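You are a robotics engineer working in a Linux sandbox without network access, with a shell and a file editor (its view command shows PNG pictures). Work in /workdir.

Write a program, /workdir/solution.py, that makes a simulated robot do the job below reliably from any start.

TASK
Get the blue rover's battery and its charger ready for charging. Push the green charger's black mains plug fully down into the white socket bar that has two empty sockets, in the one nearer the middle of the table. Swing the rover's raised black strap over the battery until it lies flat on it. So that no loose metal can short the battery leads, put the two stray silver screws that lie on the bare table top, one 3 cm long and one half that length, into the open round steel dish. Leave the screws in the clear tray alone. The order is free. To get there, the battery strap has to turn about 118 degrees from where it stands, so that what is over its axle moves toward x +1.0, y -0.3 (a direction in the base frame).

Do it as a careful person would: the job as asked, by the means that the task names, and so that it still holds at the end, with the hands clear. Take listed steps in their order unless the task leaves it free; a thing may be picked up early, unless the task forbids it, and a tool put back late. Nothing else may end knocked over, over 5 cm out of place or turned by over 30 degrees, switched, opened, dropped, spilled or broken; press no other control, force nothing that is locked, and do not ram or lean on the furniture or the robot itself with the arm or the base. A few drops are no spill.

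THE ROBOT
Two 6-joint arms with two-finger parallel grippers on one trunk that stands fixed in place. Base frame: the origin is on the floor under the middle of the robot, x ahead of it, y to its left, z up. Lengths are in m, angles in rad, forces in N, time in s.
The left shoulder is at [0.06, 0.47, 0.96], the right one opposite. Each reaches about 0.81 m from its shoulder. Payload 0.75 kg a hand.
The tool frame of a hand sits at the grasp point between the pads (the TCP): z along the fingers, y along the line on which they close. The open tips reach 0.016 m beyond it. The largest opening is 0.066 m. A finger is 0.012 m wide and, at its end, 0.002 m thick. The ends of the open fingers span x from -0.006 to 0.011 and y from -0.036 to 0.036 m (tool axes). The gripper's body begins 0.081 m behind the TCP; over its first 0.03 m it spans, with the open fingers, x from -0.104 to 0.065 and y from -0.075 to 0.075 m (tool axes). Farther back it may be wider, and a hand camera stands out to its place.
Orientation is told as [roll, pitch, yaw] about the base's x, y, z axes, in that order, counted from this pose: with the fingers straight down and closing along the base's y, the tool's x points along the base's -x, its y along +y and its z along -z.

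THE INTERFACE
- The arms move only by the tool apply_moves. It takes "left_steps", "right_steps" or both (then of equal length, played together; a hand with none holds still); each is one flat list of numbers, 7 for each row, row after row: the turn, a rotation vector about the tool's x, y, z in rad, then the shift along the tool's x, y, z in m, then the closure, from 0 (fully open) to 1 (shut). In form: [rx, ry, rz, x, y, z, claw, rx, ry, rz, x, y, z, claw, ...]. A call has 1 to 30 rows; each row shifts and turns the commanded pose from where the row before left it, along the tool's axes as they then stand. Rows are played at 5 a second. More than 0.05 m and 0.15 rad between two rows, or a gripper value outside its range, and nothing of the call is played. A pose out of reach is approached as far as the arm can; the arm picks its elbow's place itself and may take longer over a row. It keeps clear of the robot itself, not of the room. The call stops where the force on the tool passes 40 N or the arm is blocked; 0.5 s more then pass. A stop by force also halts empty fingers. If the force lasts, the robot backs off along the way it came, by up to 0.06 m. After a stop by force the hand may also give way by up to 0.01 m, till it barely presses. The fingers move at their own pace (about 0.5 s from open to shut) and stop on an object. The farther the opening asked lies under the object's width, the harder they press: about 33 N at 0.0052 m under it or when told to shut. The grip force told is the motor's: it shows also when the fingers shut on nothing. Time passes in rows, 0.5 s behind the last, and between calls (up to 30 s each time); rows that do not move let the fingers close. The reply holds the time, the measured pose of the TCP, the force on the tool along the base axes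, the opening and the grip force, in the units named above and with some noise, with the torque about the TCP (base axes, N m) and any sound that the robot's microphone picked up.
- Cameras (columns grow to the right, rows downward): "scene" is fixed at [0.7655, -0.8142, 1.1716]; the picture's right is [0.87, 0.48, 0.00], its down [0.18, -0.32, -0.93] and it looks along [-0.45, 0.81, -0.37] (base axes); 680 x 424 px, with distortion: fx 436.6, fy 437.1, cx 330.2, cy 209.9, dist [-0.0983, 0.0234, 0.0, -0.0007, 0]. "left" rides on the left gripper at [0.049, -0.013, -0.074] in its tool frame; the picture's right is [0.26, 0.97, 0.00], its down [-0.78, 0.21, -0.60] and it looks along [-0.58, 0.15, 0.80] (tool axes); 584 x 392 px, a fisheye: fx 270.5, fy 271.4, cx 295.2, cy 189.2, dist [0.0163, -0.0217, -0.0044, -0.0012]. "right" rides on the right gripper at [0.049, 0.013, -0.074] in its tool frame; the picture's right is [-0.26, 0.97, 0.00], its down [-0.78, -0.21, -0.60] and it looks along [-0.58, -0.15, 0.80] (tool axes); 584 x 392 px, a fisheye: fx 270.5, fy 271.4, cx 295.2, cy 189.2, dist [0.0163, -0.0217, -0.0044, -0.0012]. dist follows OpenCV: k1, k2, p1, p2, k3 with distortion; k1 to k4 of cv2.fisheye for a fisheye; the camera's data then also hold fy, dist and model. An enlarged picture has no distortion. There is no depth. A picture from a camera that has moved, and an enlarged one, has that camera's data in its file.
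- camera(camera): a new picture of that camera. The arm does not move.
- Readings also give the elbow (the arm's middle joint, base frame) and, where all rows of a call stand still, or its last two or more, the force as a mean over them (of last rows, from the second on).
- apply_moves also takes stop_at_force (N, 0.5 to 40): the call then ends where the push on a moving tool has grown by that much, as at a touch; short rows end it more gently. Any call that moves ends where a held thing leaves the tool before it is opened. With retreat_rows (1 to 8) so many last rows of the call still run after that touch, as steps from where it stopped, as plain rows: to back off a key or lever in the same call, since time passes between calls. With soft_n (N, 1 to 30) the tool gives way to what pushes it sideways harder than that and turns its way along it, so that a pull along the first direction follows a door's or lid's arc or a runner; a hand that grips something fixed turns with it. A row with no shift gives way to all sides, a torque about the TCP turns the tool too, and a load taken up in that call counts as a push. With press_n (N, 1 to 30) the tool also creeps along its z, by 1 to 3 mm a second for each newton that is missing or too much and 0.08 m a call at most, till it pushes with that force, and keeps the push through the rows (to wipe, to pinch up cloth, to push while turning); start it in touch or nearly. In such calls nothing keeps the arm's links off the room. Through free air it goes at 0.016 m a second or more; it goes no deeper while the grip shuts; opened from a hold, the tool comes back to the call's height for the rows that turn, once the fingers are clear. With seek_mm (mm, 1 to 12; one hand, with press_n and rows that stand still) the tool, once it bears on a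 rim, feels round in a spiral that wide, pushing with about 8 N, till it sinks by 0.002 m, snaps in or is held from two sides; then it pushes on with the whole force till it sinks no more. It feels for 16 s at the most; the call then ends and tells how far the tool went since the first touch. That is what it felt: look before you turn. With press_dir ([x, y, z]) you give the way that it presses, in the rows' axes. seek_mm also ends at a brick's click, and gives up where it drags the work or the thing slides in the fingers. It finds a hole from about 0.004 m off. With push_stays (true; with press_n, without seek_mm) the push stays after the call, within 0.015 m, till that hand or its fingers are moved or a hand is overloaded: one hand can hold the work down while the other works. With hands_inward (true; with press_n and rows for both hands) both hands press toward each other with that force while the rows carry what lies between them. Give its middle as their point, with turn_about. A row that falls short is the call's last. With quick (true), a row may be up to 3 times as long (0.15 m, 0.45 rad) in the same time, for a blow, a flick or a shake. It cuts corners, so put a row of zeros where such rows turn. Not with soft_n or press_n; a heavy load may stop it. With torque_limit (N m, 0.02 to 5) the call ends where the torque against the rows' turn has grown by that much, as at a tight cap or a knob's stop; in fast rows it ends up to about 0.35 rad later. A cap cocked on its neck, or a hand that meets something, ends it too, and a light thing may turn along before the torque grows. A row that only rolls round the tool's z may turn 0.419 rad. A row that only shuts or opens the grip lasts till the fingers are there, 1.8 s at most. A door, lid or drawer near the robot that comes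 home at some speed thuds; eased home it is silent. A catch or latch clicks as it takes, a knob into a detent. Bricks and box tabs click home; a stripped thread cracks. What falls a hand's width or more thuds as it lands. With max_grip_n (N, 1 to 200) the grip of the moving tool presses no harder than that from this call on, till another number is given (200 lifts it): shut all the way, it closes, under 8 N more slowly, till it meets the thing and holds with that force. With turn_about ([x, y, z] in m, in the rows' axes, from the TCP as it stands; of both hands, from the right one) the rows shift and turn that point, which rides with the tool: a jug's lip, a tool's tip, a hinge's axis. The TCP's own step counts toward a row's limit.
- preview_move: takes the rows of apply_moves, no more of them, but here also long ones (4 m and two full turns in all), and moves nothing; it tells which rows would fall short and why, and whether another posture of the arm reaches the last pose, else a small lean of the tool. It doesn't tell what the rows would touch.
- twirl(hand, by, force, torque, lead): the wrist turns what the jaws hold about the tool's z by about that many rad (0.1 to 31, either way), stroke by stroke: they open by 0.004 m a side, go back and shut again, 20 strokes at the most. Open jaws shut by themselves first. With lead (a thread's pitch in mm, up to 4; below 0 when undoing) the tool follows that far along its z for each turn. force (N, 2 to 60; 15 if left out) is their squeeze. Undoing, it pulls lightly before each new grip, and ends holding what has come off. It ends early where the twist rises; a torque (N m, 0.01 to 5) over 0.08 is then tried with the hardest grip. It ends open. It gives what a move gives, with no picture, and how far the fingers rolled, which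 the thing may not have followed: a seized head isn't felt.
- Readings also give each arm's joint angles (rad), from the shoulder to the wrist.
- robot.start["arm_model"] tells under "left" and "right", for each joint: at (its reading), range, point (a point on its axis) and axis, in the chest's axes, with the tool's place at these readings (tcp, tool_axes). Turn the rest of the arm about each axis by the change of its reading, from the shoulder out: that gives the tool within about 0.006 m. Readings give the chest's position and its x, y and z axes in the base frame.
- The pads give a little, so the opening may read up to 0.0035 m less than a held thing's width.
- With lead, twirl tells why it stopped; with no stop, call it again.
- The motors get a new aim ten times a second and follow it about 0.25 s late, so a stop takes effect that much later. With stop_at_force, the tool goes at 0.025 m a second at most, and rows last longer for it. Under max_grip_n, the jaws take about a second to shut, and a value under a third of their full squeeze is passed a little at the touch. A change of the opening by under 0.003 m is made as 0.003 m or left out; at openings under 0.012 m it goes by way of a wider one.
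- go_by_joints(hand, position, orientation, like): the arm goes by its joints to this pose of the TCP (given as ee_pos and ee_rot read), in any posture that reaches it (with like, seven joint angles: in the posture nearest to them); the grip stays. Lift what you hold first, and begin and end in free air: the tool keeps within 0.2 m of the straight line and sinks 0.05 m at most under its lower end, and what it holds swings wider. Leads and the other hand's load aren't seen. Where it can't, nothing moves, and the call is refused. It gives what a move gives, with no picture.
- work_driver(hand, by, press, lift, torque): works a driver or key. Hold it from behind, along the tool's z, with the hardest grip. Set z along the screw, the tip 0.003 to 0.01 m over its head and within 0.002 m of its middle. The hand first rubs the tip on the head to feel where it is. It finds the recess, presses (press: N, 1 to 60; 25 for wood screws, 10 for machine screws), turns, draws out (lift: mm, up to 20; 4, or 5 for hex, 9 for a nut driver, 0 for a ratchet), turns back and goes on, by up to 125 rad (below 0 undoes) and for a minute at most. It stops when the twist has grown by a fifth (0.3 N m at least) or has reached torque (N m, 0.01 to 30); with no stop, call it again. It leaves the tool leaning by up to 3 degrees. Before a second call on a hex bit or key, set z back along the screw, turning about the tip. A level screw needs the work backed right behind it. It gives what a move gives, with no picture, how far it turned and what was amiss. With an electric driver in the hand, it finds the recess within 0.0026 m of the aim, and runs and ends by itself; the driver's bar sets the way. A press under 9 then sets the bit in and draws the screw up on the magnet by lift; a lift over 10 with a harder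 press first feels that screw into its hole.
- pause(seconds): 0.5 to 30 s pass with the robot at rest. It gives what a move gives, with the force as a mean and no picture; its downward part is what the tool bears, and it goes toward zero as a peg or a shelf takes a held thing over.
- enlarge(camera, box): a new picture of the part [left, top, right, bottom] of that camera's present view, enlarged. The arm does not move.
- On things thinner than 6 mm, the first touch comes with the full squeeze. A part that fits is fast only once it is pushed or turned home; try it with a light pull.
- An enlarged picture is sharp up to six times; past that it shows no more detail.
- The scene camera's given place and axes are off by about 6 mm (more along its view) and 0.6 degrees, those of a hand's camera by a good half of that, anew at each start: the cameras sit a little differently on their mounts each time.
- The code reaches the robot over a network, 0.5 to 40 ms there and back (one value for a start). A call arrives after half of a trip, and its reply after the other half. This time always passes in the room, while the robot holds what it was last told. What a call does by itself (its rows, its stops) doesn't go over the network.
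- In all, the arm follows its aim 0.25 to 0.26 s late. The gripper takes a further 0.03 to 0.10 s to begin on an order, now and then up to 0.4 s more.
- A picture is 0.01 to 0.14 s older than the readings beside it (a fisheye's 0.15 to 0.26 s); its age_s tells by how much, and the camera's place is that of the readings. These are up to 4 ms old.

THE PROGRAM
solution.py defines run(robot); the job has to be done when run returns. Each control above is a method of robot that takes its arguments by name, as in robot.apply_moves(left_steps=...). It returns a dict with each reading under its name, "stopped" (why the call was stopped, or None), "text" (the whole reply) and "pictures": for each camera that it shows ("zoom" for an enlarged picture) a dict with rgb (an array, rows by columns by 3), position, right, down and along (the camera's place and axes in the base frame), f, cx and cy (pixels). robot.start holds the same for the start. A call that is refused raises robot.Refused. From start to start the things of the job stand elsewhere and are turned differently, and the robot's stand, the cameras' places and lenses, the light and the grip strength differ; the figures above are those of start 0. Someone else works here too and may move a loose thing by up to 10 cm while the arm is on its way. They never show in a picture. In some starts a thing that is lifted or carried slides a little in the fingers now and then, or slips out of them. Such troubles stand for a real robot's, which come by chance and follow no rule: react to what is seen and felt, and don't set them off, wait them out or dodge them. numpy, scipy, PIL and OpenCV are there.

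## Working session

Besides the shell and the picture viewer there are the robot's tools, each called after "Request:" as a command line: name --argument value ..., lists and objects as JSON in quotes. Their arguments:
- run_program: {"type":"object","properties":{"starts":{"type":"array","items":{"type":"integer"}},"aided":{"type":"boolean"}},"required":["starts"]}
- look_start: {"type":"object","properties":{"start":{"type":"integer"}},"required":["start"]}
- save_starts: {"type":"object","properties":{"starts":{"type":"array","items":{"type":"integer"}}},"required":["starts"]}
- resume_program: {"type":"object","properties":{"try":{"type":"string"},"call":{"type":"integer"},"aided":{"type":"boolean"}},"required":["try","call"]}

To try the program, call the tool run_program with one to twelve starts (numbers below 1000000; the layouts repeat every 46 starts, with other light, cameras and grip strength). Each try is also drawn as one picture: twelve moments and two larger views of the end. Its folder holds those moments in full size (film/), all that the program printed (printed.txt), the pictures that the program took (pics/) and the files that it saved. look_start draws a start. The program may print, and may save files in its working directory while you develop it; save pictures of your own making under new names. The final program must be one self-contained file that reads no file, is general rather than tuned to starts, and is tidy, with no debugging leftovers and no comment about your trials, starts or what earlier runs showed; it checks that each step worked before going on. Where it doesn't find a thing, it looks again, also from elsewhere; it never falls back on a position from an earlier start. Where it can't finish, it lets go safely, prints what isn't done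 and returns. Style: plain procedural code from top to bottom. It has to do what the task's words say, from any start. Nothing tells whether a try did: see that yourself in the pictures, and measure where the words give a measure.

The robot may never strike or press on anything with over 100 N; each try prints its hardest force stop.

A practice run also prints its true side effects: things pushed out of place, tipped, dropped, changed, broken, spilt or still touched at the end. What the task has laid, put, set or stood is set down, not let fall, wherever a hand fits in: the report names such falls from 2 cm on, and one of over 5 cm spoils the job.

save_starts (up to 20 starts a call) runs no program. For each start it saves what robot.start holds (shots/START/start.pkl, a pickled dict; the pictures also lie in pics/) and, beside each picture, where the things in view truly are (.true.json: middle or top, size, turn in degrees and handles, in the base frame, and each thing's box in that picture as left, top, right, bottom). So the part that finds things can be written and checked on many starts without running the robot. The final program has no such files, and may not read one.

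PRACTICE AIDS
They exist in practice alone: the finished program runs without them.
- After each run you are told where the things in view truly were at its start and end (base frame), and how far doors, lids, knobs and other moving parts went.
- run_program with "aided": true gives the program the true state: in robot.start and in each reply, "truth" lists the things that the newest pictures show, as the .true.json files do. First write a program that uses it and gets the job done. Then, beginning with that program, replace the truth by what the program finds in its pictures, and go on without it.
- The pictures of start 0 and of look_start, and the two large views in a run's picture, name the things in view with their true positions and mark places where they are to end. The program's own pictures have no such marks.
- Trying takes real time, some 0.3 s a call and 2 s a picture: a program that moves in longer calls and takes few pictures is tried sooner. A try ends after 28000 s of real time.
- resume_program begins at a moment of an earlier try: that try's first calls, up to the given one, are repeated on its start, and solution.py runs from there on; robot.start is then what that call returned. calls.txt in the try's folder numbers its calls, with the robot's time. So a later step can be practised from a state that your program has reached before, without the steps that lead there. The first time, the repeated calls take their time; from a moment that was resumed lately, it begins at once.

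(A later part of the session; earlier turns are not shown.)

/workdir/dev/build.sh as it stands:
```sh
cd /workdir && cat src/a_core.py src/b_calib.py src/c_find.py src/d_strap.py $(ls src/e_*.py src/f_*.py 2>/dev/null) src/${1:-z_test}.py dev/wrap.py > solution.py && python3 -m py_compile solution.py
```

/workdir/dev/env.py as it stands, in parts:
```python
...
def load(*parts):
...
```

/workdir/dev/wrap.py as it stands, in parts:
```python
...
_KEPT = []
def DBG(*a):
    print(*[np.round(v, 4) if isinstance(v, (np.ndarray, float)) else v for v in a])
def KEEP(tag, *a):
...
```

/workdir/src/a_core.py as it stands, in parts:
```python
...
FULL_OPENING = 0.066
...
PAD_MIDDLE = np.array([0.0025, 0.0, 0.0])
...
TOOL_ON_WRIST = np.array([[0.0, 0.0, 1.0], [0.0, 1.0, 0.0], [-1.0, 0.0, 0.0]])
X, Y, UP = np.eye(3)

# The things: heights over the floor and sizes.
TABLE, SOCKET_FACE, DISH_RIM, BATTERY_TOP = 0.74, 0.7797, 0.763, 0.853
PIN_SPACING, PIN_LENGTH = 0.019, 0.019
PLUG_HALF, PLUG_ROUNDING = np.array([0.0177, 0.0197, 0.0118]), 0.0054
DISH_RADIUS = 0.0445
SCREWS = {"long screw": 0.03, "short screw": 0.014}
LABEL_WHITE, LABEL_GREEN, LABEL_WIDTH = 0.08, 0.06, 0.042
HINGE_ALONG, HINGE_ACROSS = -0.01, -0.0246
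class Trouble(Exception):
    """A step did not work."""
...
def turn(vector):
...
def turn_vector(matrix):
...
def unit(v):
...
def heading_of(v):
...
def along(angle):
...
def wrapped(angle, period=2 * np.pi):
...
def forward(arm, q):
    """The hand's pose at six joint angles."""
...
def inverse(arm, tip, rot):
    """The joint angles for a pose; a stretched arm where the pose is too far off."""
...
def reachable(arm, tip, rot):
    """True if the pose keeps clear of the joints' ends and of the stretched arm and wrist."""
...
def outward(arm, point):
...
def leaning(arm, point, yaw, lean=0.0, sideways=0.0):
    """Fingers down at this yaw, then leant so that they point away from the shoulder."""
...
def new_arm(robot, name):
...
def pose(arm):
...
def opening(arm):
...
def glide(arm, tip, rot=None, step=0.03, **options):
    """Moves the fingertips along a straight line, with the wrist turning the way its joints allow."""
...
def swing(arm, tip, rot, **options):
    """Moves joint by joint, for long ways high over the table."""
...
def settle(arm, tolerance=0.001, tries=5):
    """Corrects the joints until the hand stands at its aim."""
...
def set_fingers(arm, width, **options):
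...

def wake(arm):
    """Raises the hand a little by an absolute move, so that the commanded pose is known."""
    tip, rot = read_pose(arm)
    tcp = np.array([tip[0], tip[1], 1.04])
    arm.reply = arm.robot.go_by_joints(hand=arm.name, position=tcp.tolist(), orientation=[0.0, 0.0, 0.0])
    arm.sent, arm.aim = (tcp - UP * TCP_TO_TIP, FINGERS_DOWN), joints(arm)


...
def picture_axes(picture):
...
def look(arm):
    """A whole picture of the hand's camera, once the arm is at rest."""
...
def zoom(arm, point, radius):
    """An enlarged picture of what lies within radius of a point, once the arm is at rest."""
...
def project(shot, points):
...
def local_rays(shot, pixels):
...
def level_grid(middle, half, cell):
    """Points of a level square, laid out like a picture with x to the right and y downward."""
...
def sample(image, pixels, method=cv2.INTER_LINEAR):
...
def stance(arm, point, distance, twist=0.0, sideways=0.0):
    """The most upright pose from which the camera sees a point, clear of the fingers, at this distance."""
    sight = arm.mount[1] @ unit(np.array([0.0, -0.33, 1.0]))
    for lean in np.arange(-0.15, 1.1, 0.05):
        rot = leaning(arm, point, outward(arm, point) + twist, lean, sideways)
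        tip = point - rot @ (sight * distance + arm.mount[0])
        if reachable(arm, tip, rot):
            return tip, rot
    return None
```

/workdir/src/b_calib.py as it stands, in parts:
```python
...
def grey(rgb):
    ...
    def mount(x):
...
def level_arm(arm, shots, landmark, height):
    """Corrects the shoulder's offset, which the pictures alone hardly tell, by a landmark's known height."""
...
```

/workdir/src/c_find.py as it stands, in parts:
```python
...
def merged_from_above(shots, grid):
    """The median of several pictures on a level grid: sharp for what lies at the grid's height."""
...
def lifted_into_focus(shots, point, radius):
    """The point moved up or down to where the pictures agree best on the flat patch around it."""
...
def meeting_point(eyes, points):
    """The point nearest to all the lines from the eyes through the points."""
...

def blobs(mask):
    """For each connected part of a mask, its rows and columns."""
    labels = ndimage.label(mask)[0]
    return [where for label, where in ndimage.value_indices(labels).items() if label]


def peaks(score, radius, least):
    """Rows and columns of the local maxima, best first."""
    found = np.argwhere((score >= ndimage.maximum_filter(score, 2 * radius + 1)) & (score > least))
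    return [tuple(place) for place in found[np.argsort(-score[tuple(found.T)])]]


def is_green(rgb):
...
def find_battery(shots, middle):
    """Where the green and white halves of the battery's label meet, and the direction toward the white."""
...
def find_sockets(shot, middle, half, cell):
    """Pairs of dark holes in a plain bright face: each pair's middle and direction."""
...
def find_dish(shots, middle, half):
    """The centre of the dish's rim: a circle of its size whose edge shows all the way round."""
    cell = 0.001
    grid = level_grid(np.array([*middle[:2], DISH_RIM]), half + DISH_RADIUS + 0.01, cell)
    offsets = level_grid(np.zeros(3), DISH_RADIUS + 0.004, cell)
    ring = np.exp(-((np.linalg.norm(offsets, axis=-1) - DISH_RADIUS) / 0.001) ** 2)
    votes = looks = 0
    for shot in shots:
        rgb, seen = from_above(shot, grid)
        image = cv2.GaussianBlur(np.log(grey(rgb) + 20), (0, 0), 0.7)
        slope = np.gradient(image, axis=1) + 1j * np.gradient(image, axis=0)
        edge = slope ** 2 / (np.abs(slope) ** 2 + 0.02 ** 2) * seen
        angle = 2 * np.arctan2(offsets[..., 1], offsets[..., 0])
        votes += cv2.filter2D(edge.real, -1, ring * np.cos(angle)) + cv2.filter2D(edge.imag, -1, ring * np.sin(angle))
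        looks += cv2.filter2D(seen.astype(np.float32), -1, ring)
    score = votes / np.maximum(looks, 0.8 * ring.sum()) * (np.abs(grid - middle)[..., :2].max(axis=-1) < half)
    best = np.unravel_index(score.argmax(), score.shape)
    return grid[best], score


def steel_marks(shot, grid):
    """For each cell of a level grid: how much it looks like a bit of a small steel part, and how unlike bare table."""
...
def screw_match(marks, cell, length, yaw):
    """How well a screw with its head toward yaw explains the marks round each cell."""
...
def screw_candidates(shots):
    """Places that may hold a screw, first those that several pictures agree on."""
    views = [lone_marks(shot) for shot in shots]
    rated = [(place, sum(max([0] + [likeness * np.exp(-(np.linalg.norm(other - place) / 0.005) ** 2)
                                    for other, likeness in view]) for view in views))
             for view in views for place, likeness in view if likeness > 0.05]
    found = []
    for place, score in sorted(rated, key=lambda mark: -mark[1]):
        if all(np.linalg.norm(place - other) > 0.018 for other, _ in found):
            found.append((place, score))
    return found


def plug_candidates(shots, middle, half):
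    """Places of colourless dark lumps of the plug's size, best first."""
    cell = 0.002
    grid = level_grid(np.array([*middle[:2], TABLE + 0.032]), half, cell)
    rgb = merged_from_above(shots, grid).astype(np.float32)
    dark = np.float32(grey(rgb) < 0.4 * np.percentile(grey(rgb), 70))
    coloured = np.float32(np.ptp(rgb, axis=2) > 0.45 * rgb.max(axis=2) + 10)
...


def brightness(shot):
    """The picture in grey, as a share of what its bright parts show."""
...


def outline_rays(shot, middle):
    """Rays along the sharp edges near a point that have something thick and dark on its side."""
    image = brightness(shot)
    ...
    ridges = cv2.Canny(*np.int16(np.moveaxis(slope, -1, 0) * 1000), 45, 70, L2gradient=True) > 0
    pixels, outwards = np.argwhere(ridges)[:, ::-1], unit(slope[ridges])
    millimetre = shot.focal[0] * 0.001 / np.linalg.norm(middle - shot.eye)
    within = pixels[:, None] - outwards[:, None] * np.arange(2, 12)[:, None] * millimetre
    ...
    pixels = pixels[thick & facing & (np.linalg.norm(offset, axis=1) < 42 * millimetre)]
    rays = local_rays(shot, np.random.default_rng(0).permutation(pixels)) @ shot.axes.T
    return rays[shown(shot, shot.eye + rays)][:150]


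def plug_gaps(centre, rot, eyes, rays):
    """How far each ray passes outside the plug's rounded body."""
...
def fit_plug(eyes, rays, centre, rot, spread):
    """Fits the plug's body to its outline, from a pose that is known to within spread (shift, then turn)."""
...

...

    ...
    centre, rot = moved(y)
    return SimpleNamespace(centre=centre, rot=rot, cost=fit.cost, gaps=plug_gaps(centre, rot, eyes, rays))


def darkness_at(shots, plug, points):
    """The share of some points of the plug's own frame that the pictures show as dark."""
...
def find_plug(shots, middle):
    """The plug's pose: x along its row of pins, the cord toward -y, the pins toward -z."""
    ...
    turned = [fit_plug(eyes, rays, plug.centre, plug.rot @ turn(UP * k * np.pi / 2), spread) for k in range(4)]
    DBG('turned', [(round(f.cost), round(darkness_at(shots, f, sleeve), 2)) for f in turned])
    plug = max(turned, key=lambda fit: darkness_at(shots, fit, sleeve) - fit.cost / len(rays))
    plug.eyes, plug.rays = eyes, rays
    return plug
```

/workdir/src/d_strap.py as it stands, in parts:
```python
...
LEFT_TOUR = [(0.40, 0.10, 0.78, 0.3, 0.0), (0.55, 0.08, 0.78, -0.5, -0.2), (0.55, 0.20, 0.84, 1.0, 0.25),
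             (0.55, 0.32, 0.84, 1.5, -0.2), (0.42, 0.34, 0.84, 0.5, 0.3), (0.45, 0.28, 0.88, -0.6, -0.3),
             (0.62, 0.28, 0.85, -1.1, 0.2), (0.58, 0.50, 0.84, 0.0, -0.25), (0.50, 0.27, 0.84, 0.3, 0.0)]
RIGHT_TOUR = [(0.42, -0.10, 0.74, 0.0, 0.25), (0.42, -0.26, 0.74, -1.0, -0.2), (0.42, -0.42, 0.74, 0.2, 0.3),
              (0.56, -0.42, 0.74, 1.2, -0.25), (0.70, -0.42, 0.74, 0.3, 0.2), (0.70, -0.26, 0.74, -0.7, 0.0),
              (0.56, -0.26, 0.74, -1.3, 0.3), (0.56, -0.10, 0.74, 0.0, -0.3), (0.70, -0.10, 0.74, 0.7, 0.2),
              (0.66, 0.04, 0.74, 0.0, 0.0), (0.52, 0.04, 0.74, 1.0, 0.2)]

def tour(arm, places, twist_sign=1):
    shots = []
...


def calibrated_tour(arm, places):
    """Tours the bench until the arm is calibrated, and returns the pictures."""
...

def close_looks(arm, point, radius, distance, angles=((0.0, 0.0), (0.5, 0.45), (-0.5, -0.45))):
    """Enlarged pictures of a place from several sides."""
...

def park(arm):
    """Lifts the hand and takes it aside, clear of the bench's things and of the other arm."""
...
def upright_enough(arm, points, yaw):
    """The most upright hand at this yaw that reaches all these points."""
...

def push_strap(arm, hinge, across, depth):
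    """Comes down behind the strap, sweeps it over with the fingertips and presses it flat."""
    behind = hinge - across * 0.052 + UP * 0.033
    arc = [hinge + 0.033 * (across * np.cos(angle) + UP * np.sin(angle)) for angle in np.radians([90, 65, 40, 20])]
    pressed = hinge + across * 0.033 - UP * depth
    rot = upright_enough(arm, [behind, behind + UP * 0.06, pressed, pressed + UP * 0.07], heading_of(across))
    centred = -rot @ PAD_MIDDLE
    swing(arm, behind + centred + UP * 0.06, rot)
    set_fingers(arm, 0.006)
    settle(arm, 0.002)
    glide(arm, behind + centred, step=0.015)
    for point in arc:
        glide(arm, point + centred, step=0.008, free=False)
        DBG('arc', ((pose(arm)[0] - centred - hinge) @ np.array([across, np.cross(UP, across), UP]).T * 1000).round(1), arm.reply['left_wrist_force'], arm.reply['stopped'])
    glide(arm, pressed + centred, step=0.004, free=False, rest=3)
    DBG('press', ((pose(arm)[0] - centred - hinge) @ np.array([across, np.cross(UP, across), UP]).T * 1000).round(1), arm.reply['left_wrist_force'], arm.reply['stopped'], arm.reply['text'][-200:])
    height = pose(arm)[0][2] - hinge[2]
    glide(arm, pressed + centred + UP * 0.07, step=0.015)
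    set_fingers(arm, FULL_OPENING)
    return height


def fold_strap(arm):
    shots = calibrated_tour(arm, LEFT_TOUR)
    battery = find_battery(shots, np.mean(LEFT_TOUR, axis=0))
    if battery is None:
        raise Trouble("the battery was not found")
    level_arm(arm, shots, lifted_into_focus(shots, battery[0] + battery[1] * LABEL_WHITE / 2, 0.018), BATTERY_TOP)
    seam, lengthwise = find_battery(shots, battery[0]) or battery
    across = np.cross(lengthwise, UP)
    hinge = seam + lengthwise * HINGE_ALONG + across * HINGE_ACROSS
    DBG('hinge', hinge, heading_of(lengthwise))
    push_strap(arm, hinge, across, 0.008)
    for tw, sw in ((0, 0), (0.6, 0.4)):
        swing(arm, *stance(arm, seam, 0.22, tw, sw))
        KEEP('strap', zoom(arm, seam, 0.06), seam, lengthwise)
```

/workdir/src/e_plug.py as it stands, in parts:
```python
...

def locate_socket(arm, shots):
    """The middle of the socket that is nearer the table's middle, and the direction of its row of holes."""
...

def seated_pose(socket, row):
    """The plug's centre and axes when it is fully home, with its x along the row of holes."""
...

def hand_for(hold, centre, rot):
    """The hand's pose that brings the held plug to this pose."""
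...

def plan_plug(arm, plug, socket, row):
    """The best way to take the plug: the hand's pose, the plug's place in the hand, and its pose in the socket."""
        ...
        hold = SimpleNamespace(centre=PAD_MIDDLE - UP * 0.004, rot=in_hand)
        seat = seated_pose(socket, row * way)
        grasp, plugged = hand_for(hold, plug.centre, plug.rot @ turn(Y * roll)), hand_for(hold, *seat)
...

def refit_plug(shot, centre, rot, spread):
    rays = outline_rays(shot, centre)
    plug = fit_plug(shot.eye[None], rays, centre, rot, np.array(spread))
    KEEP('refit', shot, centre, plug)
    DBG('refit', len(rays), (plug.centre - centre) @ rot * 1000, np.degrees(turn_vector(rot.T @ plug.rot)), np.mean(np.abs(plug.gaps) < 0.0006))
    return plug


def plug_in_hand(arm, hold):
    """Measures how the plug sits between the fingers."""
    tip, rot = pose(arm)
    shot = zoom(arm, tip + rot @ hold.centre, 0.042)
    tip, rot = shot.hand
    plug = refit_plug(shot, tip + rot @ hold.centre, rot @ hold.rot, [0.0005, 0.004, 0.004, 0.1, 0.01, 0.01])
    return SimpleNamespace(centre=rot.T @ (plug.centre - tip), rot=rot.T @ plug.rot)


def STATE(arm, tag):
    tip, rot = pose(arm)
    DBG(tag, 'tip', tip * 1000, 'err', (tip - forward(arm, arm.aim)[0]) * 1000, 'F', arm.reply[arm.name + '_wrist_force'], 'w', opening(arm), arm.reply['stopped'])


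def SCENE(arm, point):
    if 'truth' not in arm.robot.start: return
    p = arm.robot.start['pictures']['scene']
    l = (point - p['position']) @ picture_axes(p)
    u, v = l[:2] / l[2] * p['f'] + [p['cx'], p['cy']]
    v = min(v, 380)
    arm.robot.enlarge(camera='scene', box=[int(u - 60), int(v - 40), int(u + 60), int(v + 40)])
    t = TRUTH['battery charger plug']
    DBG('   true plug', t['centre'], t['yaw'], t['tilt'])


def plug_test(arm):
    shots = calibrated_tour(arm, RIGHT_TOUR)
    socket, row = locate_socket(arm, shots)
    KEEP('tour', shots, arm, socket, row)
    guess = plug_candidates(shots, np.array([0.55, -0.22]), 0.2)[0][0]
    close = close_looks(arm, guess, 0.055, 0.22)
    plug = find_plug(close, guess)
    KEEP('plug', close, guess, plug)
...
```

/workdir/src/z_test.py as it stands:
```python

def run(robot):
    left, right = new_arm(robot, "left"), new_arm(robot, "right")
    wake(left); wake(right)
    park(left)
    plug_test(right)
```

View /workdir/dev/a.png

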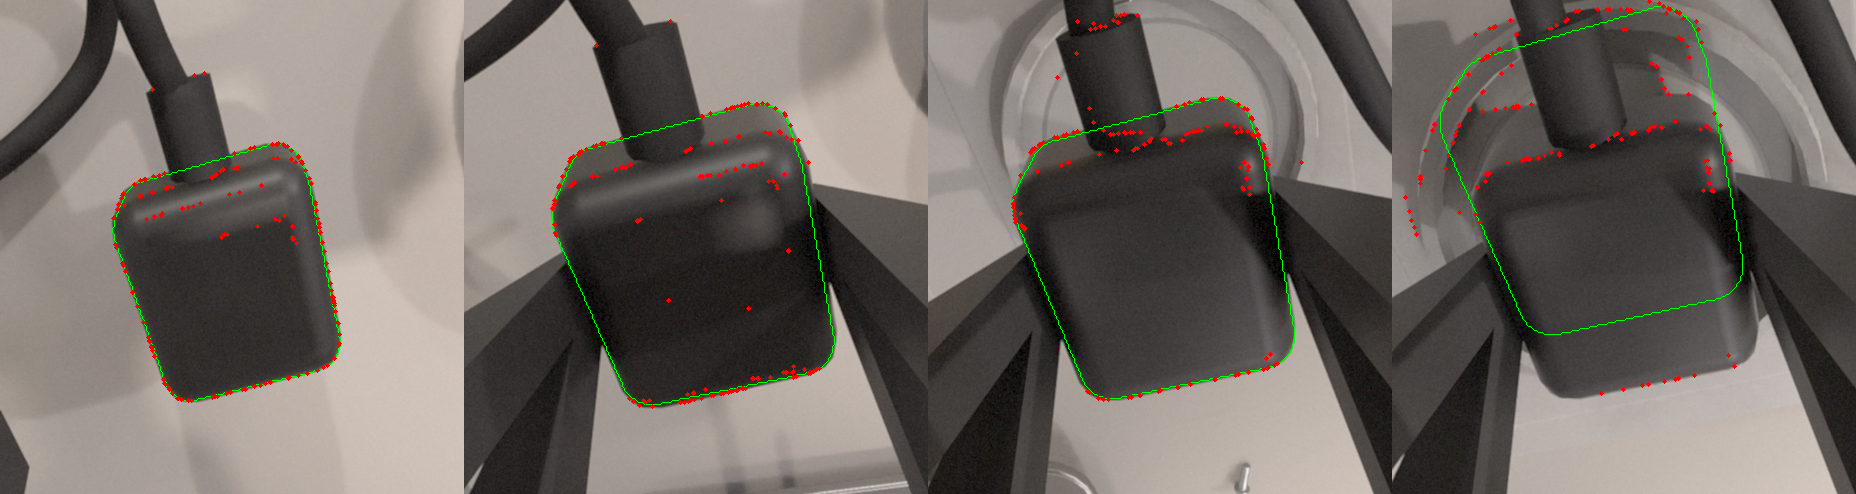

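```bash
cd /workdir && python3 - <<'E'
s=open('src/a_core.py').read()
s=s.replace('''DISH_RADIUS = 0.0445
''','''SOCKET_BAR_HALF = np.array([0.18, 0.043])
DISH_RADIUS, DISH_FLOOR = 0.0445, 0.7415
''')
s=s.replace('''X, Y, UP = np.eye(3)
''','''X, Y, UP = np.eye(3)
CLEAR_HEIGHT, FARTHEST = 0.835, 0.76
''')
s=s.replace('''        tip = point - rot @ (sight * distance + arm.mount[0])
        if reachable(arm, tip, rot):''','''        tip = point - rot @ (sight * distance + arm.mount[0])
        tip = tip + rot @ sight * max(CLEAR_HEIGHT - tip[2], 0) / min(rot[2] @ sight, -0.3)
        if reachable(arm, tip, rot):''')
s=s.replace('''def wake(arm):''','''def rise(arm, height=CLEAR_HEIGHT):
    """Draws the hand back along its fingers and upward, till they are at least at this height."""
    tip, rot = forward(arm, arm.aim)
    back = unit(UP - rot[:, 2])
    if tip[2] < height - 0.005:
        glide(arm, tip + back * (height - tip[2]) / back[2], step=0.012)


def travel(arm, tip, rot):
    """Goes to a pose by way of the free air over the bench's things."""
    rise(arm)
    back = unit(UP - rot[:, 2])
    above = tip + back * max(CLEAR_HEIGHT - tip[2], 0) / back[2]
    if not (glide(arm, above, rot) and (tip[2] >= above[2] or glide(arm, tip, rot, step=0.012))):
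        raise Trouble("the arm was stopped on its way")


def wake(arm):''')
open('src/a_core.py','w').write(s)

s=open('src/c_find.py').read()
a=s.index('def blobs(');b=s.index('def peaks(')
s=s[:a]+s[b:]
s=s.replace('''    return grid[best], score

''','''    DBG('dish', grid[best], score[best])
    return grid[best] if score[best] > 0.47 else None

''')
a=s.index('def plug_candidates(');b=s.index('def brightness(')
s=s[:a]+'''def find_screw(shots, middle, half):
    """The screw that close pictures show near a place: its name, centre and the yaw of its head."""
    fine = level_grid(np.array([*middle[:2], TABLE + 0.002]), half + 0.02, 0.00025)
    grid, near = fine[::2, ::2], np.abs(fine - middle)[::2, ::2, :2].max(axis=-1) < half
    views = [[cv2.GaussianBlur(mark, (3, 3), 0)[::2, ::2] for mark in steel_marks(shot, fine)] for shot in shots]
    marks = np.mean(views, axis=0)
    best = SimpleNamespace(score=-1)
    for name, yaw in product(SCREWS, np.arange(60) * np.pi / 30):
        score = screw_match(marks, 0.0005, SCREWS[name], yaw) * near
        if score.max() > best.score:
            best = SimpleNamespace(name=name, yaw=yaw, score=score.max(), centre=grid.reshape(-1, 3)[score.argmax()])
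    close = np.linalg.norm(grid - best.centre, axis=-1) < 0.002
    best.least = min(screw_match(view, 0.0005, SCREWS[best.name], best.yaw)[close].max() for view in views)
    KEEP('screw', shots, middle, half, best)
    DBG('screw', best.name, best.centre, round(np.degrees(best.yaw)), best.score, best.least)
    return best if best.score > 0.3 and best.least > 0.15 else None


def plug_candidates(shots, middle, half):
    """Places of colourless dark lumps of the plug's size, on the table or on the socket bar, best first."""
    cell, found = 0.002, []
    radius = np.linalg.norm(level_grid(np.zeros(3), 0.05, cell), axis=-1)
    core, border = radius < 0.016, (0.033 < radius) & (radius < 0.046)
    for ground in (TABLE, SOCKET_FACE):
        grid = level_grid(np.array([*middle[:2], ground + 0.032]), half, cell)
        rgb = merged_from_above(shots, grid).astype(np.float32)
        dark = np.float32(grey(rgb) < 0.4 * np.percentile(grey(rgb), 70))
        coloured = np.float32(np.ptp(rgb, axis=2) > 0.45 * rgb.max(axis=2) + 10)
        score = (cv2.filter2D(dark - coloured, -1, core / core.sum())
                 - cv2.filter2D(dark + coloured, -1, border / border.sum()))
        found += [(score[place] - 5 * (ground - TABLE), grid[place]) for place in peaks(score, 15, 0.3)]
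    return [place for _, place in sorted(found, key=lambda lump: -lump[0])]


'''+s[b:]
s=s.replace('''    return SimpleNamespace(centre=centre, rot=rot, cost=fit.cost, gaps=plug_gaps(centre, rot, eyes, rays))''',
'''    support = np.sum(np.abs(plug_gaps(centre, rot, eyes, rays)) < 0.001) / max(len(rays), 60)
    return SimpleNamespace(centre=centre, rot=rot, cost=fit.cost, support=support)''')
s=s.replace('''    DBG('turned', [(round(f.cost), round(darkness_at(shots, f, sleeve), 2)) for f in turned])
''','').replace('''    plug.eyes, plug.rays = eyes, rays
    return plug''','''    KEEP('plug', shots, middle, plug)
    DBG('plug', plug.centre, np.degrees(Rotation.from_matrix(plug.rot).as_euler('ZYX')).round(1), plug.support)
    return plug''')
s=s.replace('''    rays = local_rays(shot, np.random.default_rng(0).permutation(pixels)) @ shot.axes.T''','''    rays = local_rays(shot, np.random.default_rng(0).permutation(pixels)) @ shot.axes.T''')
s=s.replace('''    pixels, outwards = np.argwhere(ridges)[:, ::-1], unit(slope[ridges])
''','''    if not ridges.any():
        return np.zeros((0, 3))
    pixels, outwards = np.argwhere(ridges)[:, ::-1], unit(slope[ridges])
''')
open('src/c_find.py','w').write(s)

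s=open('src/d_strap.py').read()
a=s.index('def tour(');b=s.index('def calibrated_tour(')
s=s[:a]+'''AROUND = [(0.0, 0.0), (0.5, 0.45), (-0.5, -0.45)]


def tour(arm, places, twist_sign=1, enlarged=False):
    shots = []
    for *point, twist, sideways in places:
        goal = stance(arm, np.array(point), 0.29, twist * twist_sign, sideways * twist_sign)
        if goal is not None:
            rise(arm)
            swing(arm, *goal)
            shots.append(zoom(arm, np.array(point), 0.145) if enlarged else look(arm))
    return shots


def circle(point):
    """A short tour round one place."""
    return [(*point[:2], TABLE, twist, 0.7 * sideways) for twist, sideways in AROUND]


'''+s[b:]
a=s.index('def close_looks(');b=s.index('def park(')
s=s[:a]+'''def close_looks(arm, point, radius, distance, angles=AROUND):
    """Enlarged pictures of a place from several sides."""
    shots = []
    for twist, sideways in angles:
        goal = stance(arm, point, distance, twist, sideways) or stance(arm, point, distance + 0.06, twist, sideways)
        if goal is not None:
            travel(arm, *goal)
            shots.append(zoom(arm, point, radius))
    return shots


def within_reach(arm, point):
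    return 0.25 < np.linalg.norm((point - arm.shoulder)[:2]) < FARTHEST


'''+s[b:]
a=s.index('def push_strap(')
s=s[:a]+'''def push_strap(arm, hinge, across, depth):
    """Comes down behind the strap, sweeps it over with the fingertips and presses it flat. Tells how low they got."""
    behind = hinge - across * 0.052 + UP * 0.033
    arc = [hinge + 0.033 * (across * np.cos(angle) + UP * np.sin(angle)) for angle in np.radians([90, 65, 40, 20])]
    pressed = hinge + across * 0.033 - UP * depth
    rot = upright_enough(arm, [behind, behind + UP * 0.06, pressed, pressed + UP * 0.07], heading_of(across))
    centred = -rot @ PAD_MIDDLE
    swing(arm, behind + centred + UP * 0.06, rot)
    set_fingers(arm, 0.006)
    settle(arm, 0.002)
    if glide(arm, behind + centred, step=0.015) and all(glide(arm, point + centred, step=0.008, free=False) for point in arc):
        glide(arm, pressed + centred, step=0.004, free=False, rest=3)
    height = pose(arm)[0][2] - hinge[2]
    glide(arm, pose(arm)[0] * [1, 1, 0] + UP * (hinge[2] + 0.065), step=0.015)
    set_fingers(arm, FULL_OPENING)
    return height


def strap_is_flat(arm, hinge, across):
    """True if, seen from all sides, no green of the label shows where the flat strap lies."""
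    band = hinge + np.linspace(0.012, 0.04, 15)[:, None, None] * across + np.linspace(-0.004, 0.004, 5)[:, None] * np.cross(UP, across)
    shots = close_looks(arm, hinge + across * 0.025, 0.06, 0.24)
    green = [np.mean(is_green(sample(shot.rgb, project(shot, band)))) for shot in shots]
    KEEP('strap', shots, hinge, across)
    DBG('strap green', np.array(green))
    return len(shots) > 1 and max(green) < 0.1


def fold_strap(arm):
    shots = calibrated_tour(arm, LEFT_TOUR)
    for attempt in range(4):
        battery = find_battery(shots, np.mean(LEFT_TOUR, axis=0))
        if battery is not None:
            level_arm(arm, shots, lifted_into_focus(shots, battery[0] + battery[1] * LABEL_WHITE / 2, 0.018), BATTERY_TOP)
            seam, lengthwise = find_battery(shots, battery[0]) or battery
            across = np.cross(lengthwise, UP)
            hinge = seam + lengthwise * HINGE_ALONG + across * HINGE_ACROSS
            height = push_strap(arm, hinge, across, 0.008 + 0.003 * attempt)
            DBG('strap height', height)
            if strap_is_flat(arm, hinge, across) and height < 0.011:
                return
        shots = tour(arm, LEFT_TOUR, (-1) ** (attempt + 1))
    raise Trouble("the battery was not found" if battery is None else "the strap does not lie flat")
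'''
open('src/d_strap.py','w').write(s)

s=open('src/e_plug.py').read()
a=s.index('def locate_socket(');b=s.index('def seated_pose(')
s=s[:a]+'''def measure_socket(shots, guess):
    """The middle of the socket near a place and the direction of its row of holes, if two pictures show it."""
    found = [(shot.eye, *pair) for shot in shots for pair in find_sockets(shot, guess, 0.035, 0.0002)[:1]]
    if len(found) < 2:
        return None
    eyes, centres, rows = np.swapaxes(found, 0, 1)
    return SimpleNamespace(centre=meeting_point(eyes, centres), row=unit(np.sign(rows @ rows[0]) @ rows))


def locate_socket(arm, shots):
    """Finds the bar's two empty sockets and measures the one that is nearer the table's middle."""
    for twist_sign in (-1, 1, -1):
        seen = np.array([centre for shot in shots for centre, _ in find_sockets(shot, np.array([0.45, -0.3]), 0.28, 0.0008)])
        agreed = [centre for centre in seen if np.sum(np.linalg.norm(seen - centre, axis=1) < 0.015) >= 2]
        paired = [centre for centre in agreed if np.any(np.abs(np.linalg.norm(seen - centre, axis=1) - 0.1) < 0.04)]
        DBG('sockets', len(seen), len(agreed), len(paired))
        if paired:
            guess = max(paired, key=lambda centre: centre[1])
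            close = close_looks(arm, guess, 0.04, 0.19)
            socket = measure_socket(close, guess)
            if socket is not None:
                level_arm(arm, shots + close, socket.centre, SOCKET_FACE)
                return measure_socket(close, guess) or socket
        shots += tour(arm, RIGHT_TOUR, twist_sign, enlarged=True)
    raise Trouble("the socket was not found")


def locate_plug(arm, shots, middle, half):
    """Has a close look at what may be the plug in these pictures."""
    for guess in [place for place in plug_candidates(shots, middle, half) if within_reach(arm, place)][:4]:
        close = close_looks(arm, guess, 0.055, 0.22)
        plug = find_plug(close, guess) if len(close) > 1 else None
        if plug is not None and 0.006 < np.linalg.norm(plug.centre - guess) < 0.04:
            plug = find_plug(close, plug.centre)
        if plug is not None and plug.support > 0.42:
            return plug
    return None


'''+s[b:]
a=s.index('def seated_pose(');b=s.index('def hand_for(')
s=s[:a]+'''def seated_pose(socket, way):
    """The plug's centre and axes when it is fully home, one way round or the other."""
    return socket.centre + UP * 0.012, turn(UP * heading_of(socket.row * way))


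'''+s[b:]
s=s.replace('def plan_plug(arm, plug, socket, row):','def plan_plug(arm, plug, socket):').replace('seated_pose(socket, row * way)','seated_pose(socket, way)')
a=s.index('def refit_plug(')
s=s[:a]+'''def refit_plug(shot, centre, rot, spread):
    plug = fit_plug(shot.eye[None], outline_rays(shot, centre), centre, rot, np.array(spread))
    KEEP('refit', shot, centre, plug)
    DBG('refit', ((plug.centre - centre) @ rot * 1000).round(1), np.degrees(turn_vector(rot.T @ plug.rot)).round(1), plug.support)
    return plug


def plug_in_hand(arm, hold, play):
    """Measures how the plug sits between the fingers; play is how far it may have swivelled there."""
    tip, rot = pose(arm)
    shot = zoom(arm, tip + rot @ hold.centre, 0.042)
    tip, rot = shot.hand
    plug = refit_plug(shot, tip + rot @ hold.centre, rot @ hold.rot, [0.0005, 0.003, 0.003, play, 0.01, 0.01])
    return hold if plug.support < 0.3 else SimpleNamespace(centre=rot.T @ (plug.centre - tip), rot=rot.T @ plug.rot)


def holds_plug(arm):
    return arm.closure == 1 and 0.03 < opening(arm) < 0.04


def take_plug(arm, plug, tip, rot):
    """Grips the plug at this pose of the hand, after a last look at it."""
    travel(arm, tip - rot[:, 2] * 0.05, rot)
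    settle(arm)
    again = refit_plug(zoom(arm, plug.centre, 0.05), plug.centre, plug.rot, [0.002] * 3 + [0.02] * 3)
    if again.support < 0.4 or np.linalg.norm(again.centre - plug.centre) > 0.006:
        raise Trouble("the plug was not where it had been seen")
    set_fingers(arm, 0.05)
    if not glide(arm, tip + again.centre - plug.centre, step=0.01):
        raise Trouble("the way to the plug was blocked")
    settle(arm)
    set_fingers(arm, 0.0)
    if not holds_plug(arm):
        raise Trouble("the plug was not gripped")


def carry_plug(arm, tip, rot, step, **options):
    glide(arm, tip, rot, step=step, **options)
    if not holds_plug(arm):
        raise Trouble("the plug slipped from the fingers")


def insert_plug(arm, hold, seat):
    """Lowers the pins onto the holes, a little elsewhere each time, till they sink in. Tells the hand's pose then."""
    for attempt, (across, lengthwise) in enumerate([(0, 0), (0, 0), (0, 1.5), (0, -1.5), (1.3, 0), (-1.3, 0), (0, 3), (0, -3)]):
        tip, rot = hand_for(hold, *seat)
        carry_plug(arm, tip + UP * 0.036, rot, 0.012)
        hold = plug_in_hand(arm, hold, 0.1 if attempt else 0.05)
        tip, rot = hand_for(hold, *seat)
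        tip = tip + seat[1] @ [across, lengthwise, 0] * 0.001
        carry_plug(arm, tip + UP * (PIN_LENGTH + 0.003), rot, 0.004)
        settle(arm, 0.0006)
        STATE(arm, 'above')
        for height in (0.012, 0.005, -0.003):
            carry_plug(arm, tip + UP * height, rot, 0.002, free=False)
            left = (pose(arm)[0] - tip)[2]
            STATE(arm, 'in %.1f' % (left * 1000))
            if left > 0.0155 and height < 0.01 or arm.reply["stopped"]:
                break
        if left < 0.012:
            return tip, rot
    raise Trouble("the pins did not find the holes")


def press_plug(arm, socket, rot):
    """Pushes on the plug's back with the shut fingers, till that lies as low as it does when the plug is home."""
    back = socket.centre + UP * 0.024 - rot @ PAD_MIDDLE
    glide(arm, back + UP * 0.012, rot, step=0.008)
    set_fingers(arm, 0.012)
    settle(arm)
    for depth in (0.006, 0.009, 0.012, 0.016):
        free = glide(arm, back - UP * depth, step=0.002, free=False, rest=2)
        left = (pose(arm)[0] - back)[2]
        STATE(arm, 'press %.1f' % (left * 1000))
        if not free or left < 0.002 and depth > 0.008:
            break
    glide(arm, back + UP * 0.03, rot, step=0.008)
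    return -0.005 < left < 0.003


def plug_once(arm, plug, socket):
    grasp, hold, seat = plan_plug(arm, plug, socket)
    take_plug(arm, plug, *grasp)
    try:
        carry_plug(arm, grasp[0] * [1, 1, 0] + UP * (hand_for(hold, *seat)[0][2] + 0.036), grasp[1], 0.01)
        tip, rot = insert_plug(arm, hold, seat)
    except Trouble:
        if holds_plug(arm):
            travel(arm, *grasp)
        raise
    glide(arm, tip - UP * 0.008, step=0.002, free=False)
    STATE(arm, 'home %.1f' % (pose(arm)[0] - tip)[2].__mul__(1000))
    glide(arm, pose(arm)[0], free=False)
    set_fingers(arm, 0.046)
    glide(arm, tip + UP * 0.03, step=0.008)
    if not press_plug(arm, socket, leaning(arm, socket.centre, heading_of(-rot[:, 0]))):
        raise Trouble("the plug did not go fully home")


def let_go(arm):
    """Opens the fingers enough to free what they hold, and wide once they are up."""
    if arm.closure == 1 and opening(arm) > 0.0005:
        set_fingers(arm, opening(arm) + 0.012)
    rise(arm)
    set_fingers(arm, FULL_OPENING)


def plug_in(arm, shots, socket):
    middle, half = np.array([0.53, -0.23, TABLE]), 0.22
    for attempt in range(7):
        plug = locate_plug(arm, shots, middle, half)
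        try:
            if plug is None:
                raise Trouble("the plug was not found")
            return plug_once(arm, plug, socket)
        except Trouble as trouble:
            DBG('TROUBLE', trouble)
            reason, last_place = trouble, pose(arm)[0]
        finally:
            let_go(arm)
        if plug is None:
            middle, half = np.array([0.53, -0.23, TABLE]), 0.27
            shots = tour(arm, RIGHT_TOUR, (-1) ** attempt)
        else:
            middle, half = last_place, 0.15
            shots = tour(arm, circle(middle))
    raise reason
'''
open('src/e_plug.py','w').write(s)

open('src/f_screw.py','w').write('''

# ---------------------------------------------------------------- the screws

SCREW_OPENING = 0.015


def locate_dish(arm, shots, middle):
    """The centre of the dish's rim, from these pictures or else from new ones."""
    for twist_sign in (1, -1, 1):
        dish = find_dish(shots, middle, 0.17)
        if dish is not None:
            return dish
        shots = tour(arm, RIGHT_TOUR, twist_sign)
    raise Trouble("the dish was not found")


def locate_screw(arm, candidates, wanted, dish):
    """Has a close look at one candidate after the other, till one is a screw that is still wanted."""
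    while candidates:
        place = candidates.pop(0)
        if within_reach(arm, place) and np.linalg.norm((place - dish)[:2]) > DISH_RADIUS - 0.004:
            shots = close_looks(arm, place, 0.042, 0.19)
            screw = find_screw(shots, place, 0.012) if len(shots) > 1 else None
            if screw is not None and screw.name in wanted:
                return screw
    return None


def high_edges(socket, dish):
    """Points along the upper edges of the socket bar and the dish, which the fingers have to miss."""
    steps = np.linspace(-1, 1, 73)[:, None]
    sides = [socket.centre + socket.row * SOCKET_BAR_HALF[0] * steps + np.cross(UP, socket.row) * SOCKET_BAR_HALF[1] * side
             for side in (-1, 1)]
    return np.vstack(sides + [dish + DISH_RADIUS * along(np.pi * step) for step in steps[:, 0]])


def finger_overlap(tip, rot, points):
    """How deep the points reach into the wedge of the slightly opened fingers."""
    x, y, z = ((points - tip) @ rot - PAD_MIDDLE).T
    return np.max(np.min([0.008 - 0.3 * z - np.abs(x), SCREW_OPENING / 2 + 0.004 - 0.45 * z - np.abs(y), -z], axis=0))


def plan_screw(arm, screw, edges, bias):
    """The hand's pose for a screw: as upright as the arm's reach and the things around allow."""
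    axis, out = along(screw.yaw), outward(arm, screw.centre)
    held = screw.centre + axis * SCREWS[screw.name] * 0.1
    plans = []
    for lean, sideways, flip in product(np.arange(-9, 18) * 0.05, np.arange(-4, 5) * 0.1, (1, -1)):
        fingers = unit(along(out) * np.tan(lean) + along(out + np.pi / 2) * np.tan(sideways) - UP)
        closing = unit(np.cross(fingers, axis)) * flip
        rot = np.column_stack([np.cross(closing, fingers), closing, fingers])
        low_corner = PAD_MIDDLE + X * np.clip(-0.014 * rot[2, 0], -0.0035, 0.0035)
        tip = held - rot @ (low_corner - UP * 0.002)
        cost = (np.hypot(lean, sideways) + abs(fingers @ np.cross(UP, axis) - bias)
                + 150 * max(finger_overlap(tip, rot, edges), 0) + 0.1 * rot[:, 0] @ along(out))
        plans.append((cost, tip, rot))
    for _, tip, rot in sorted(plans, key=lambda plan: plan[0]):
        if all(reachable(arm, point, rot) for point in (tip - UP * 0.01, tip + unit(UP - rot[:, 2]) * 0.09)):
            return tip, rot
    raise Trouble(f"the {screw.name} lies out of reach")


def take_screw(arm, screw, edges, bias):
    """Sets the fingertips on the table on either side of the screw, after a last look at it, and shuts them."""
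    tip, rot = plan_screw(arm, screw, edges, bias)
    DBG('lean', np.degrees(np.arcsin(rot[2, :2])).round(), inverse(arm, tip, rot).round(2))
    travel(arm, tip + unit(UP - rot[:, 2]) * 0.04, rot)
    settle(arm, 0.002)
    again = find_screw([zoom(arm, screw.centre, 0.032)], screw.centre, 0.008)
    if again is None or again.name != screw.name or abs(wrapped(again.yaw - screw.yaw, np.pi)) > 0.3:
        raise Trouble(f"the {screw.name} was not where it had been seen")
    tip = tip + (again.centre - screw.centre) / 2
    set_fingers(arm, SCREW_OPENING)
    if not glide(arm, tip + UP * (0.007 + 0.009 * abs(rot[2, 1])), step=0.008):
        raise Trouble(f"the way to the {screw.name} was blocked")
    settle(arm)
    STATE(arm, 'over screw')
    depth = 0.018 * np.linalg.norm((tip - arm.shoulder)[:2]) - 0.0025
    glide(arm, tip - UP * depth, step=0.003, free=False, rest=1)
    STATE(arm, 'touch %.1f' % ((pose(arm)[0] - tip)[2] * 1000))
    SCENE(arm, tip, screw.name)
    set_fingers(arm, 0.0)
    STATE(arm, 'shut %.1f' % ((pose(arm)[0] - tip)[2] * 1000))
    glide(arm, tip + unit(UP - rot[:, 2]) * 0.043, step=0.006)
    STATE(arm, 'lifted')
    SCENE(arm, tip, screw.name)
    if not holds_screw(arm):
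        raise Trouble(f"the {screw.name} was not gripped")


def holds_screw(arm):
    return arm.closure == 1 and 0.0007 < opening(arm) < 0.008


def carry_screw(arm, tip, rot, step):
    free = glide(arm, tip, rot, step=step)
    if not holds_screw(arm):
        raise Trouble("a screw slipped from the fingers")
    return free


def pose_in_dish(arm, dish, rot):
    """The hand's pose low in the dish, with the held screw as level as the arm's reach allows."""
    out = outward(arm, dish)
    rot = turn(UP * (out - outward(arm, pose(arm)[0]))) @ rot
    for lean in np.arange(0, 1.3, 0.05):
        leant = turn(along(out - np.pi / 2) * lean) @ rot
        tip = dish * [1, 1, 0] + UP * (DISH_FLOOR + 0.008) - leant @ PAD_MIDDLE
        if reachable(arm, tip, leant) and reachable(arm, tip + UP * 0.035, leant):
            return tip, leant
    raise Trouble("the dish stands out of reach")


def put_in_dish(arm, dish):
    """Carries the held screw over the dish, makes sure of the dish, and lets the screw go just over its floor."""
    for _ in range(5):
        tip, rot = pose_in_dish(arm, dish, forward(arm, arm.aim)[1])
        carry_screw(arm, tip + UP * 0.033, rot, 0.012)
        shot = look(arm)
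        KEEP('overdish', shot, dish)
        seen = find_dish([shot], dish, 0.12)
        if seen is not None and np.linalg.norm(seen - dish) < 0.008:
            break
        dish = locate_dish(arm, tour(arm, circle(dish)), dish) if seen is None else seen
    else:
        raise Trouble("the dish was not found")
    carry_screw(arm, tip + UP * 0.005, rot, 0.008)
    settle(arm, 0.002)
    carry_screw(arm, tip, rot, 0.004)
    STATE(arm, 'in dish')
    set_fingers(arm, SCREW_OPENING)
    glide(arm, tip + UP * 0.035, step=0.008)
    let_go(arm)
    KEEP('indish', close_looks(arm, dish - UP * 0.02, 0.05, 0.19), dish)
    return dish


def clear_screws(arm, socket):
    wanted, candidates, dish = set(SCREWS), [], np.array([0.58, -0.24, DISH_RIM])
    tours = failures = 0
    while wanted and failures < 10:
        screw = locate_screw(arm, candidates, wanted, dish)
        if screw is None:
            if tours == 3:
                break
            shots = tour(arm, RIGHT_TOUR, (-1) ** tours, enlarged=True)
            dish = locate_dish(arm, shots, dish)
            candidates = screw_candidates(shots)[:10]
            KEEP('tiles', shots, dish)
            tours += 1
            continue
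        try:
            take_screw(arm, screw, high_edges(socket, dish), (0, 0, 0.2, -0.2)[failures % 4])
            dish = put_in_dish(arm, dish)
            wanted.remove(screw.name)
        except Trouble as trouble:
            DBG('TROUBLE', trouble)
            failures += 1
            last_place = pose(arm)[0]
            let_go(arm)
            shots = tour(arm, circle(last_place), enlarged=True)
            candidates = screw_candidates(shots)[:4] + candidates
    if wanted:
        raise Trouble(" and ".join(f"the {name}" for name in sorted(wanted)) + " could not be put into the dish")
''')
s=open('src/c_find.py').read()
s=s.replace('''        if all(np.linalg.norm(place - other) > 0.018 for other, _ in found):
            found.append((place, score))''','''        if all(np.linalg.norm(place - other) > 0.018 for other in found):
            found.append(place)''').replace('for place, score in sorted(rated','for place, _ in sorted(rated')
open('src/c_find.py','w').write(s)
open('src/z_test.py','w').write('''

def run(robot):
    left, right = new_arm(robot, "left"), new_arm(robot, "right")
    wake(left); wake(right)
    park(left)
    shots = calibrated_tour(right, RIGHT_TOUR)
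    socket = locate_socket(right, shots)
    KEEP('tour', shots, right, socket)
    for step in (lambda: plug_in(right, shots, socket), lambda: clear_screws(right, socket)):
        try:
            step()
        except Trouble as t:
            print('NOT DONE', t)
    park(right)
''')
w=open('dev/wrap.py').read()
w=w.replace('''def DBG(*a):
    print(*[np.round(v, 4) if isinstance(v, (np.ndarray, float)) else v for v in a])''','''_LOUD = ('TROUBLE',)
def DBG(*a):
    line = ' '.join(str(np.round(v, 4) if isinstance(v, (np.ndarray, float, np.floating)) else v) for v in a)
    open('dbg.txt', 'a').write('%d %s\\n' % (len(CALLS), line))
    if a[0] in _LOUD: print(len(CALLS), line)
def STATE(arm, tag):
    tip, rot = pose(arm)
    DBG(tag, 'tip', (tip * 1000).round(1), 'err', ((tip - forward(arm, arm.aim)[0]) * 1000).round(1), 'F', arm.reply[arm.name + '_wrist_force'], 'w', opening(arm), arm.reply['stopped'])
def SCENE(arm, point, name):
    if 'truth' not in arm.robot.start: return
    p = arm.robot.start['pictures']['scene']
    l = (point - p['position']) @ picture_axes(p)
    u, v = l[:2] / l[2] * p['f'] + [p['cx'], p['cy']]
    v = min(v - 15, 380)
    arm.robot.enlarge(camera='scene', box=[int(u - 60), int(v - 40), int(u + 60), int(v + 40)])
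    t = TRUTH.get(name)
    if t: DBG('   true', name, t['centre'], t['yaw'], t['tilt'])''')
open('dev/wrap.py','w').write(w)
E
sh dev/build.sh && cd dev && python3 - <<'E'
from env import *
m=load('a_core','b_calib','c_find')
for d in '0 1 13 28'.split():
    st,log,tr,K,_=pickle.load(open(f'../runs/009_start{d}/calls.pkl','rb'))
    for k in K:
        if k[0]=='screw':
            t=time.time();print('--',k[2],tr.get(k[2],{}).get('yaw'));m.find_screw(k[3],k[4],0.012)
            for s in k[3]: m.find_screw([s],k[4],0.008)
    print(time.time()-t)
E
```

```text
-- long screw -73.0
screw long screw [ 0.59 -0.16  0.74] 102 0.42841566 0.25588465
screw long screw [ 0.59 -0.16  0.74] 108 0.5616493 0.5616493
screw long screw [ 0.59 -0.16  0.74] 108 0.5064923 0.5064923
screw long screw [ 0.59 -0.16  0.74] 282 0.25742492 0.25742492
-- short screw 83.0
screw short screw [ 0.49 -0.42  0.74] 60 0.21946248 0.2227974
screw short screw [ 0.49 -0.42  0.74] 66 0.24012886 0.24012886
screw short screw [ 0.5  -0.42  0.74] 102 0.29491633 0.29491633
screw short screw [ 0.49 -0.42  0.74] 150 0.2780493 0.2780493
2.711209535598755
-- long screw -84.0
screw long screw [ 0.61 -0.08  0.74] 96 0.53664076 0.48638523
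screw long screw [ 0.61 -0.08  0.74] 96 0.66991955 0.66991955
screw long screw [ 0.61 -0.08  0.74] 96 0.5041901 0.5041901
screw long screw [ 0.61 -0.08  0.74] 270 0.6292198 0.6292198
-- short screw 160.0
screw short screw [ 0.55 -0.32  0.74] 342 0.54547566 0.4481486
screw short screw [ 0.55 -0.32  0.74] 336 0.45693707 0.45693707
screw short screw [ 0.55 -0.32  0.74] 348 0.45198947 0.45198947
screw short screw [ 0.55 -0.32  0.74] 336 0.79390514 0.79390514
2.5538547039031982
-- long screw -101.0
screw long screw [ 0.58 -0.04  0.74] 78 0.4812128 0.5214915
screw long screw [ 0.58 -0.04  0.74] 78 0.5939179 0.5939179
screw long screw [ 0.58 -0.04  0.74] 78 0.5211772 0.5211772
screw long screw [ 0.59 -0.04  0.74] 252 0.5630771 0.5630771
-- short screw 22.0
screw short screw [ 0.49 -0.24  0.74] 204 0.6876076 0.6663627
screw short screw [ 0.49 -0.24  0.74] 204 0.71868575 0.71868575
screw short screw [ 0.49 -0.24  0.74] 198 0.6769141 0.6769141
screw short screw [ 0.49 -0.24  0.74] 210 0.7117817 0.7117817
2.022679090499878
-- long screw 167.0
screw long screw [ 0.57 -0.13  0.74] 348 0.5838274 0.56118083
screw long screw [ 0.57 -0.13  0.74] 348 0.677775 0.677775
screw long screw [ 0.57 -0.13  0.74] 174 0.5799923 0.5799923
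screw long screw [ 0.58 -0.13  0.74] 348 0.598641 0.598641
-- short screw 161.0
screw short screw [ 0.52 -0.28  0.74] 342 0.6176545 0.60290295
screw short screw [ 0.52 -0.28  0.74] 342 0.6350155 0.6350155
screw short screw [ 0.52 -0.28  0.74] 348 0.6152713 0.6152713
screw short screw [ 0.52 -0.28  0.74] 342 0.7190162 0.7190162
2.0035462379455566
```

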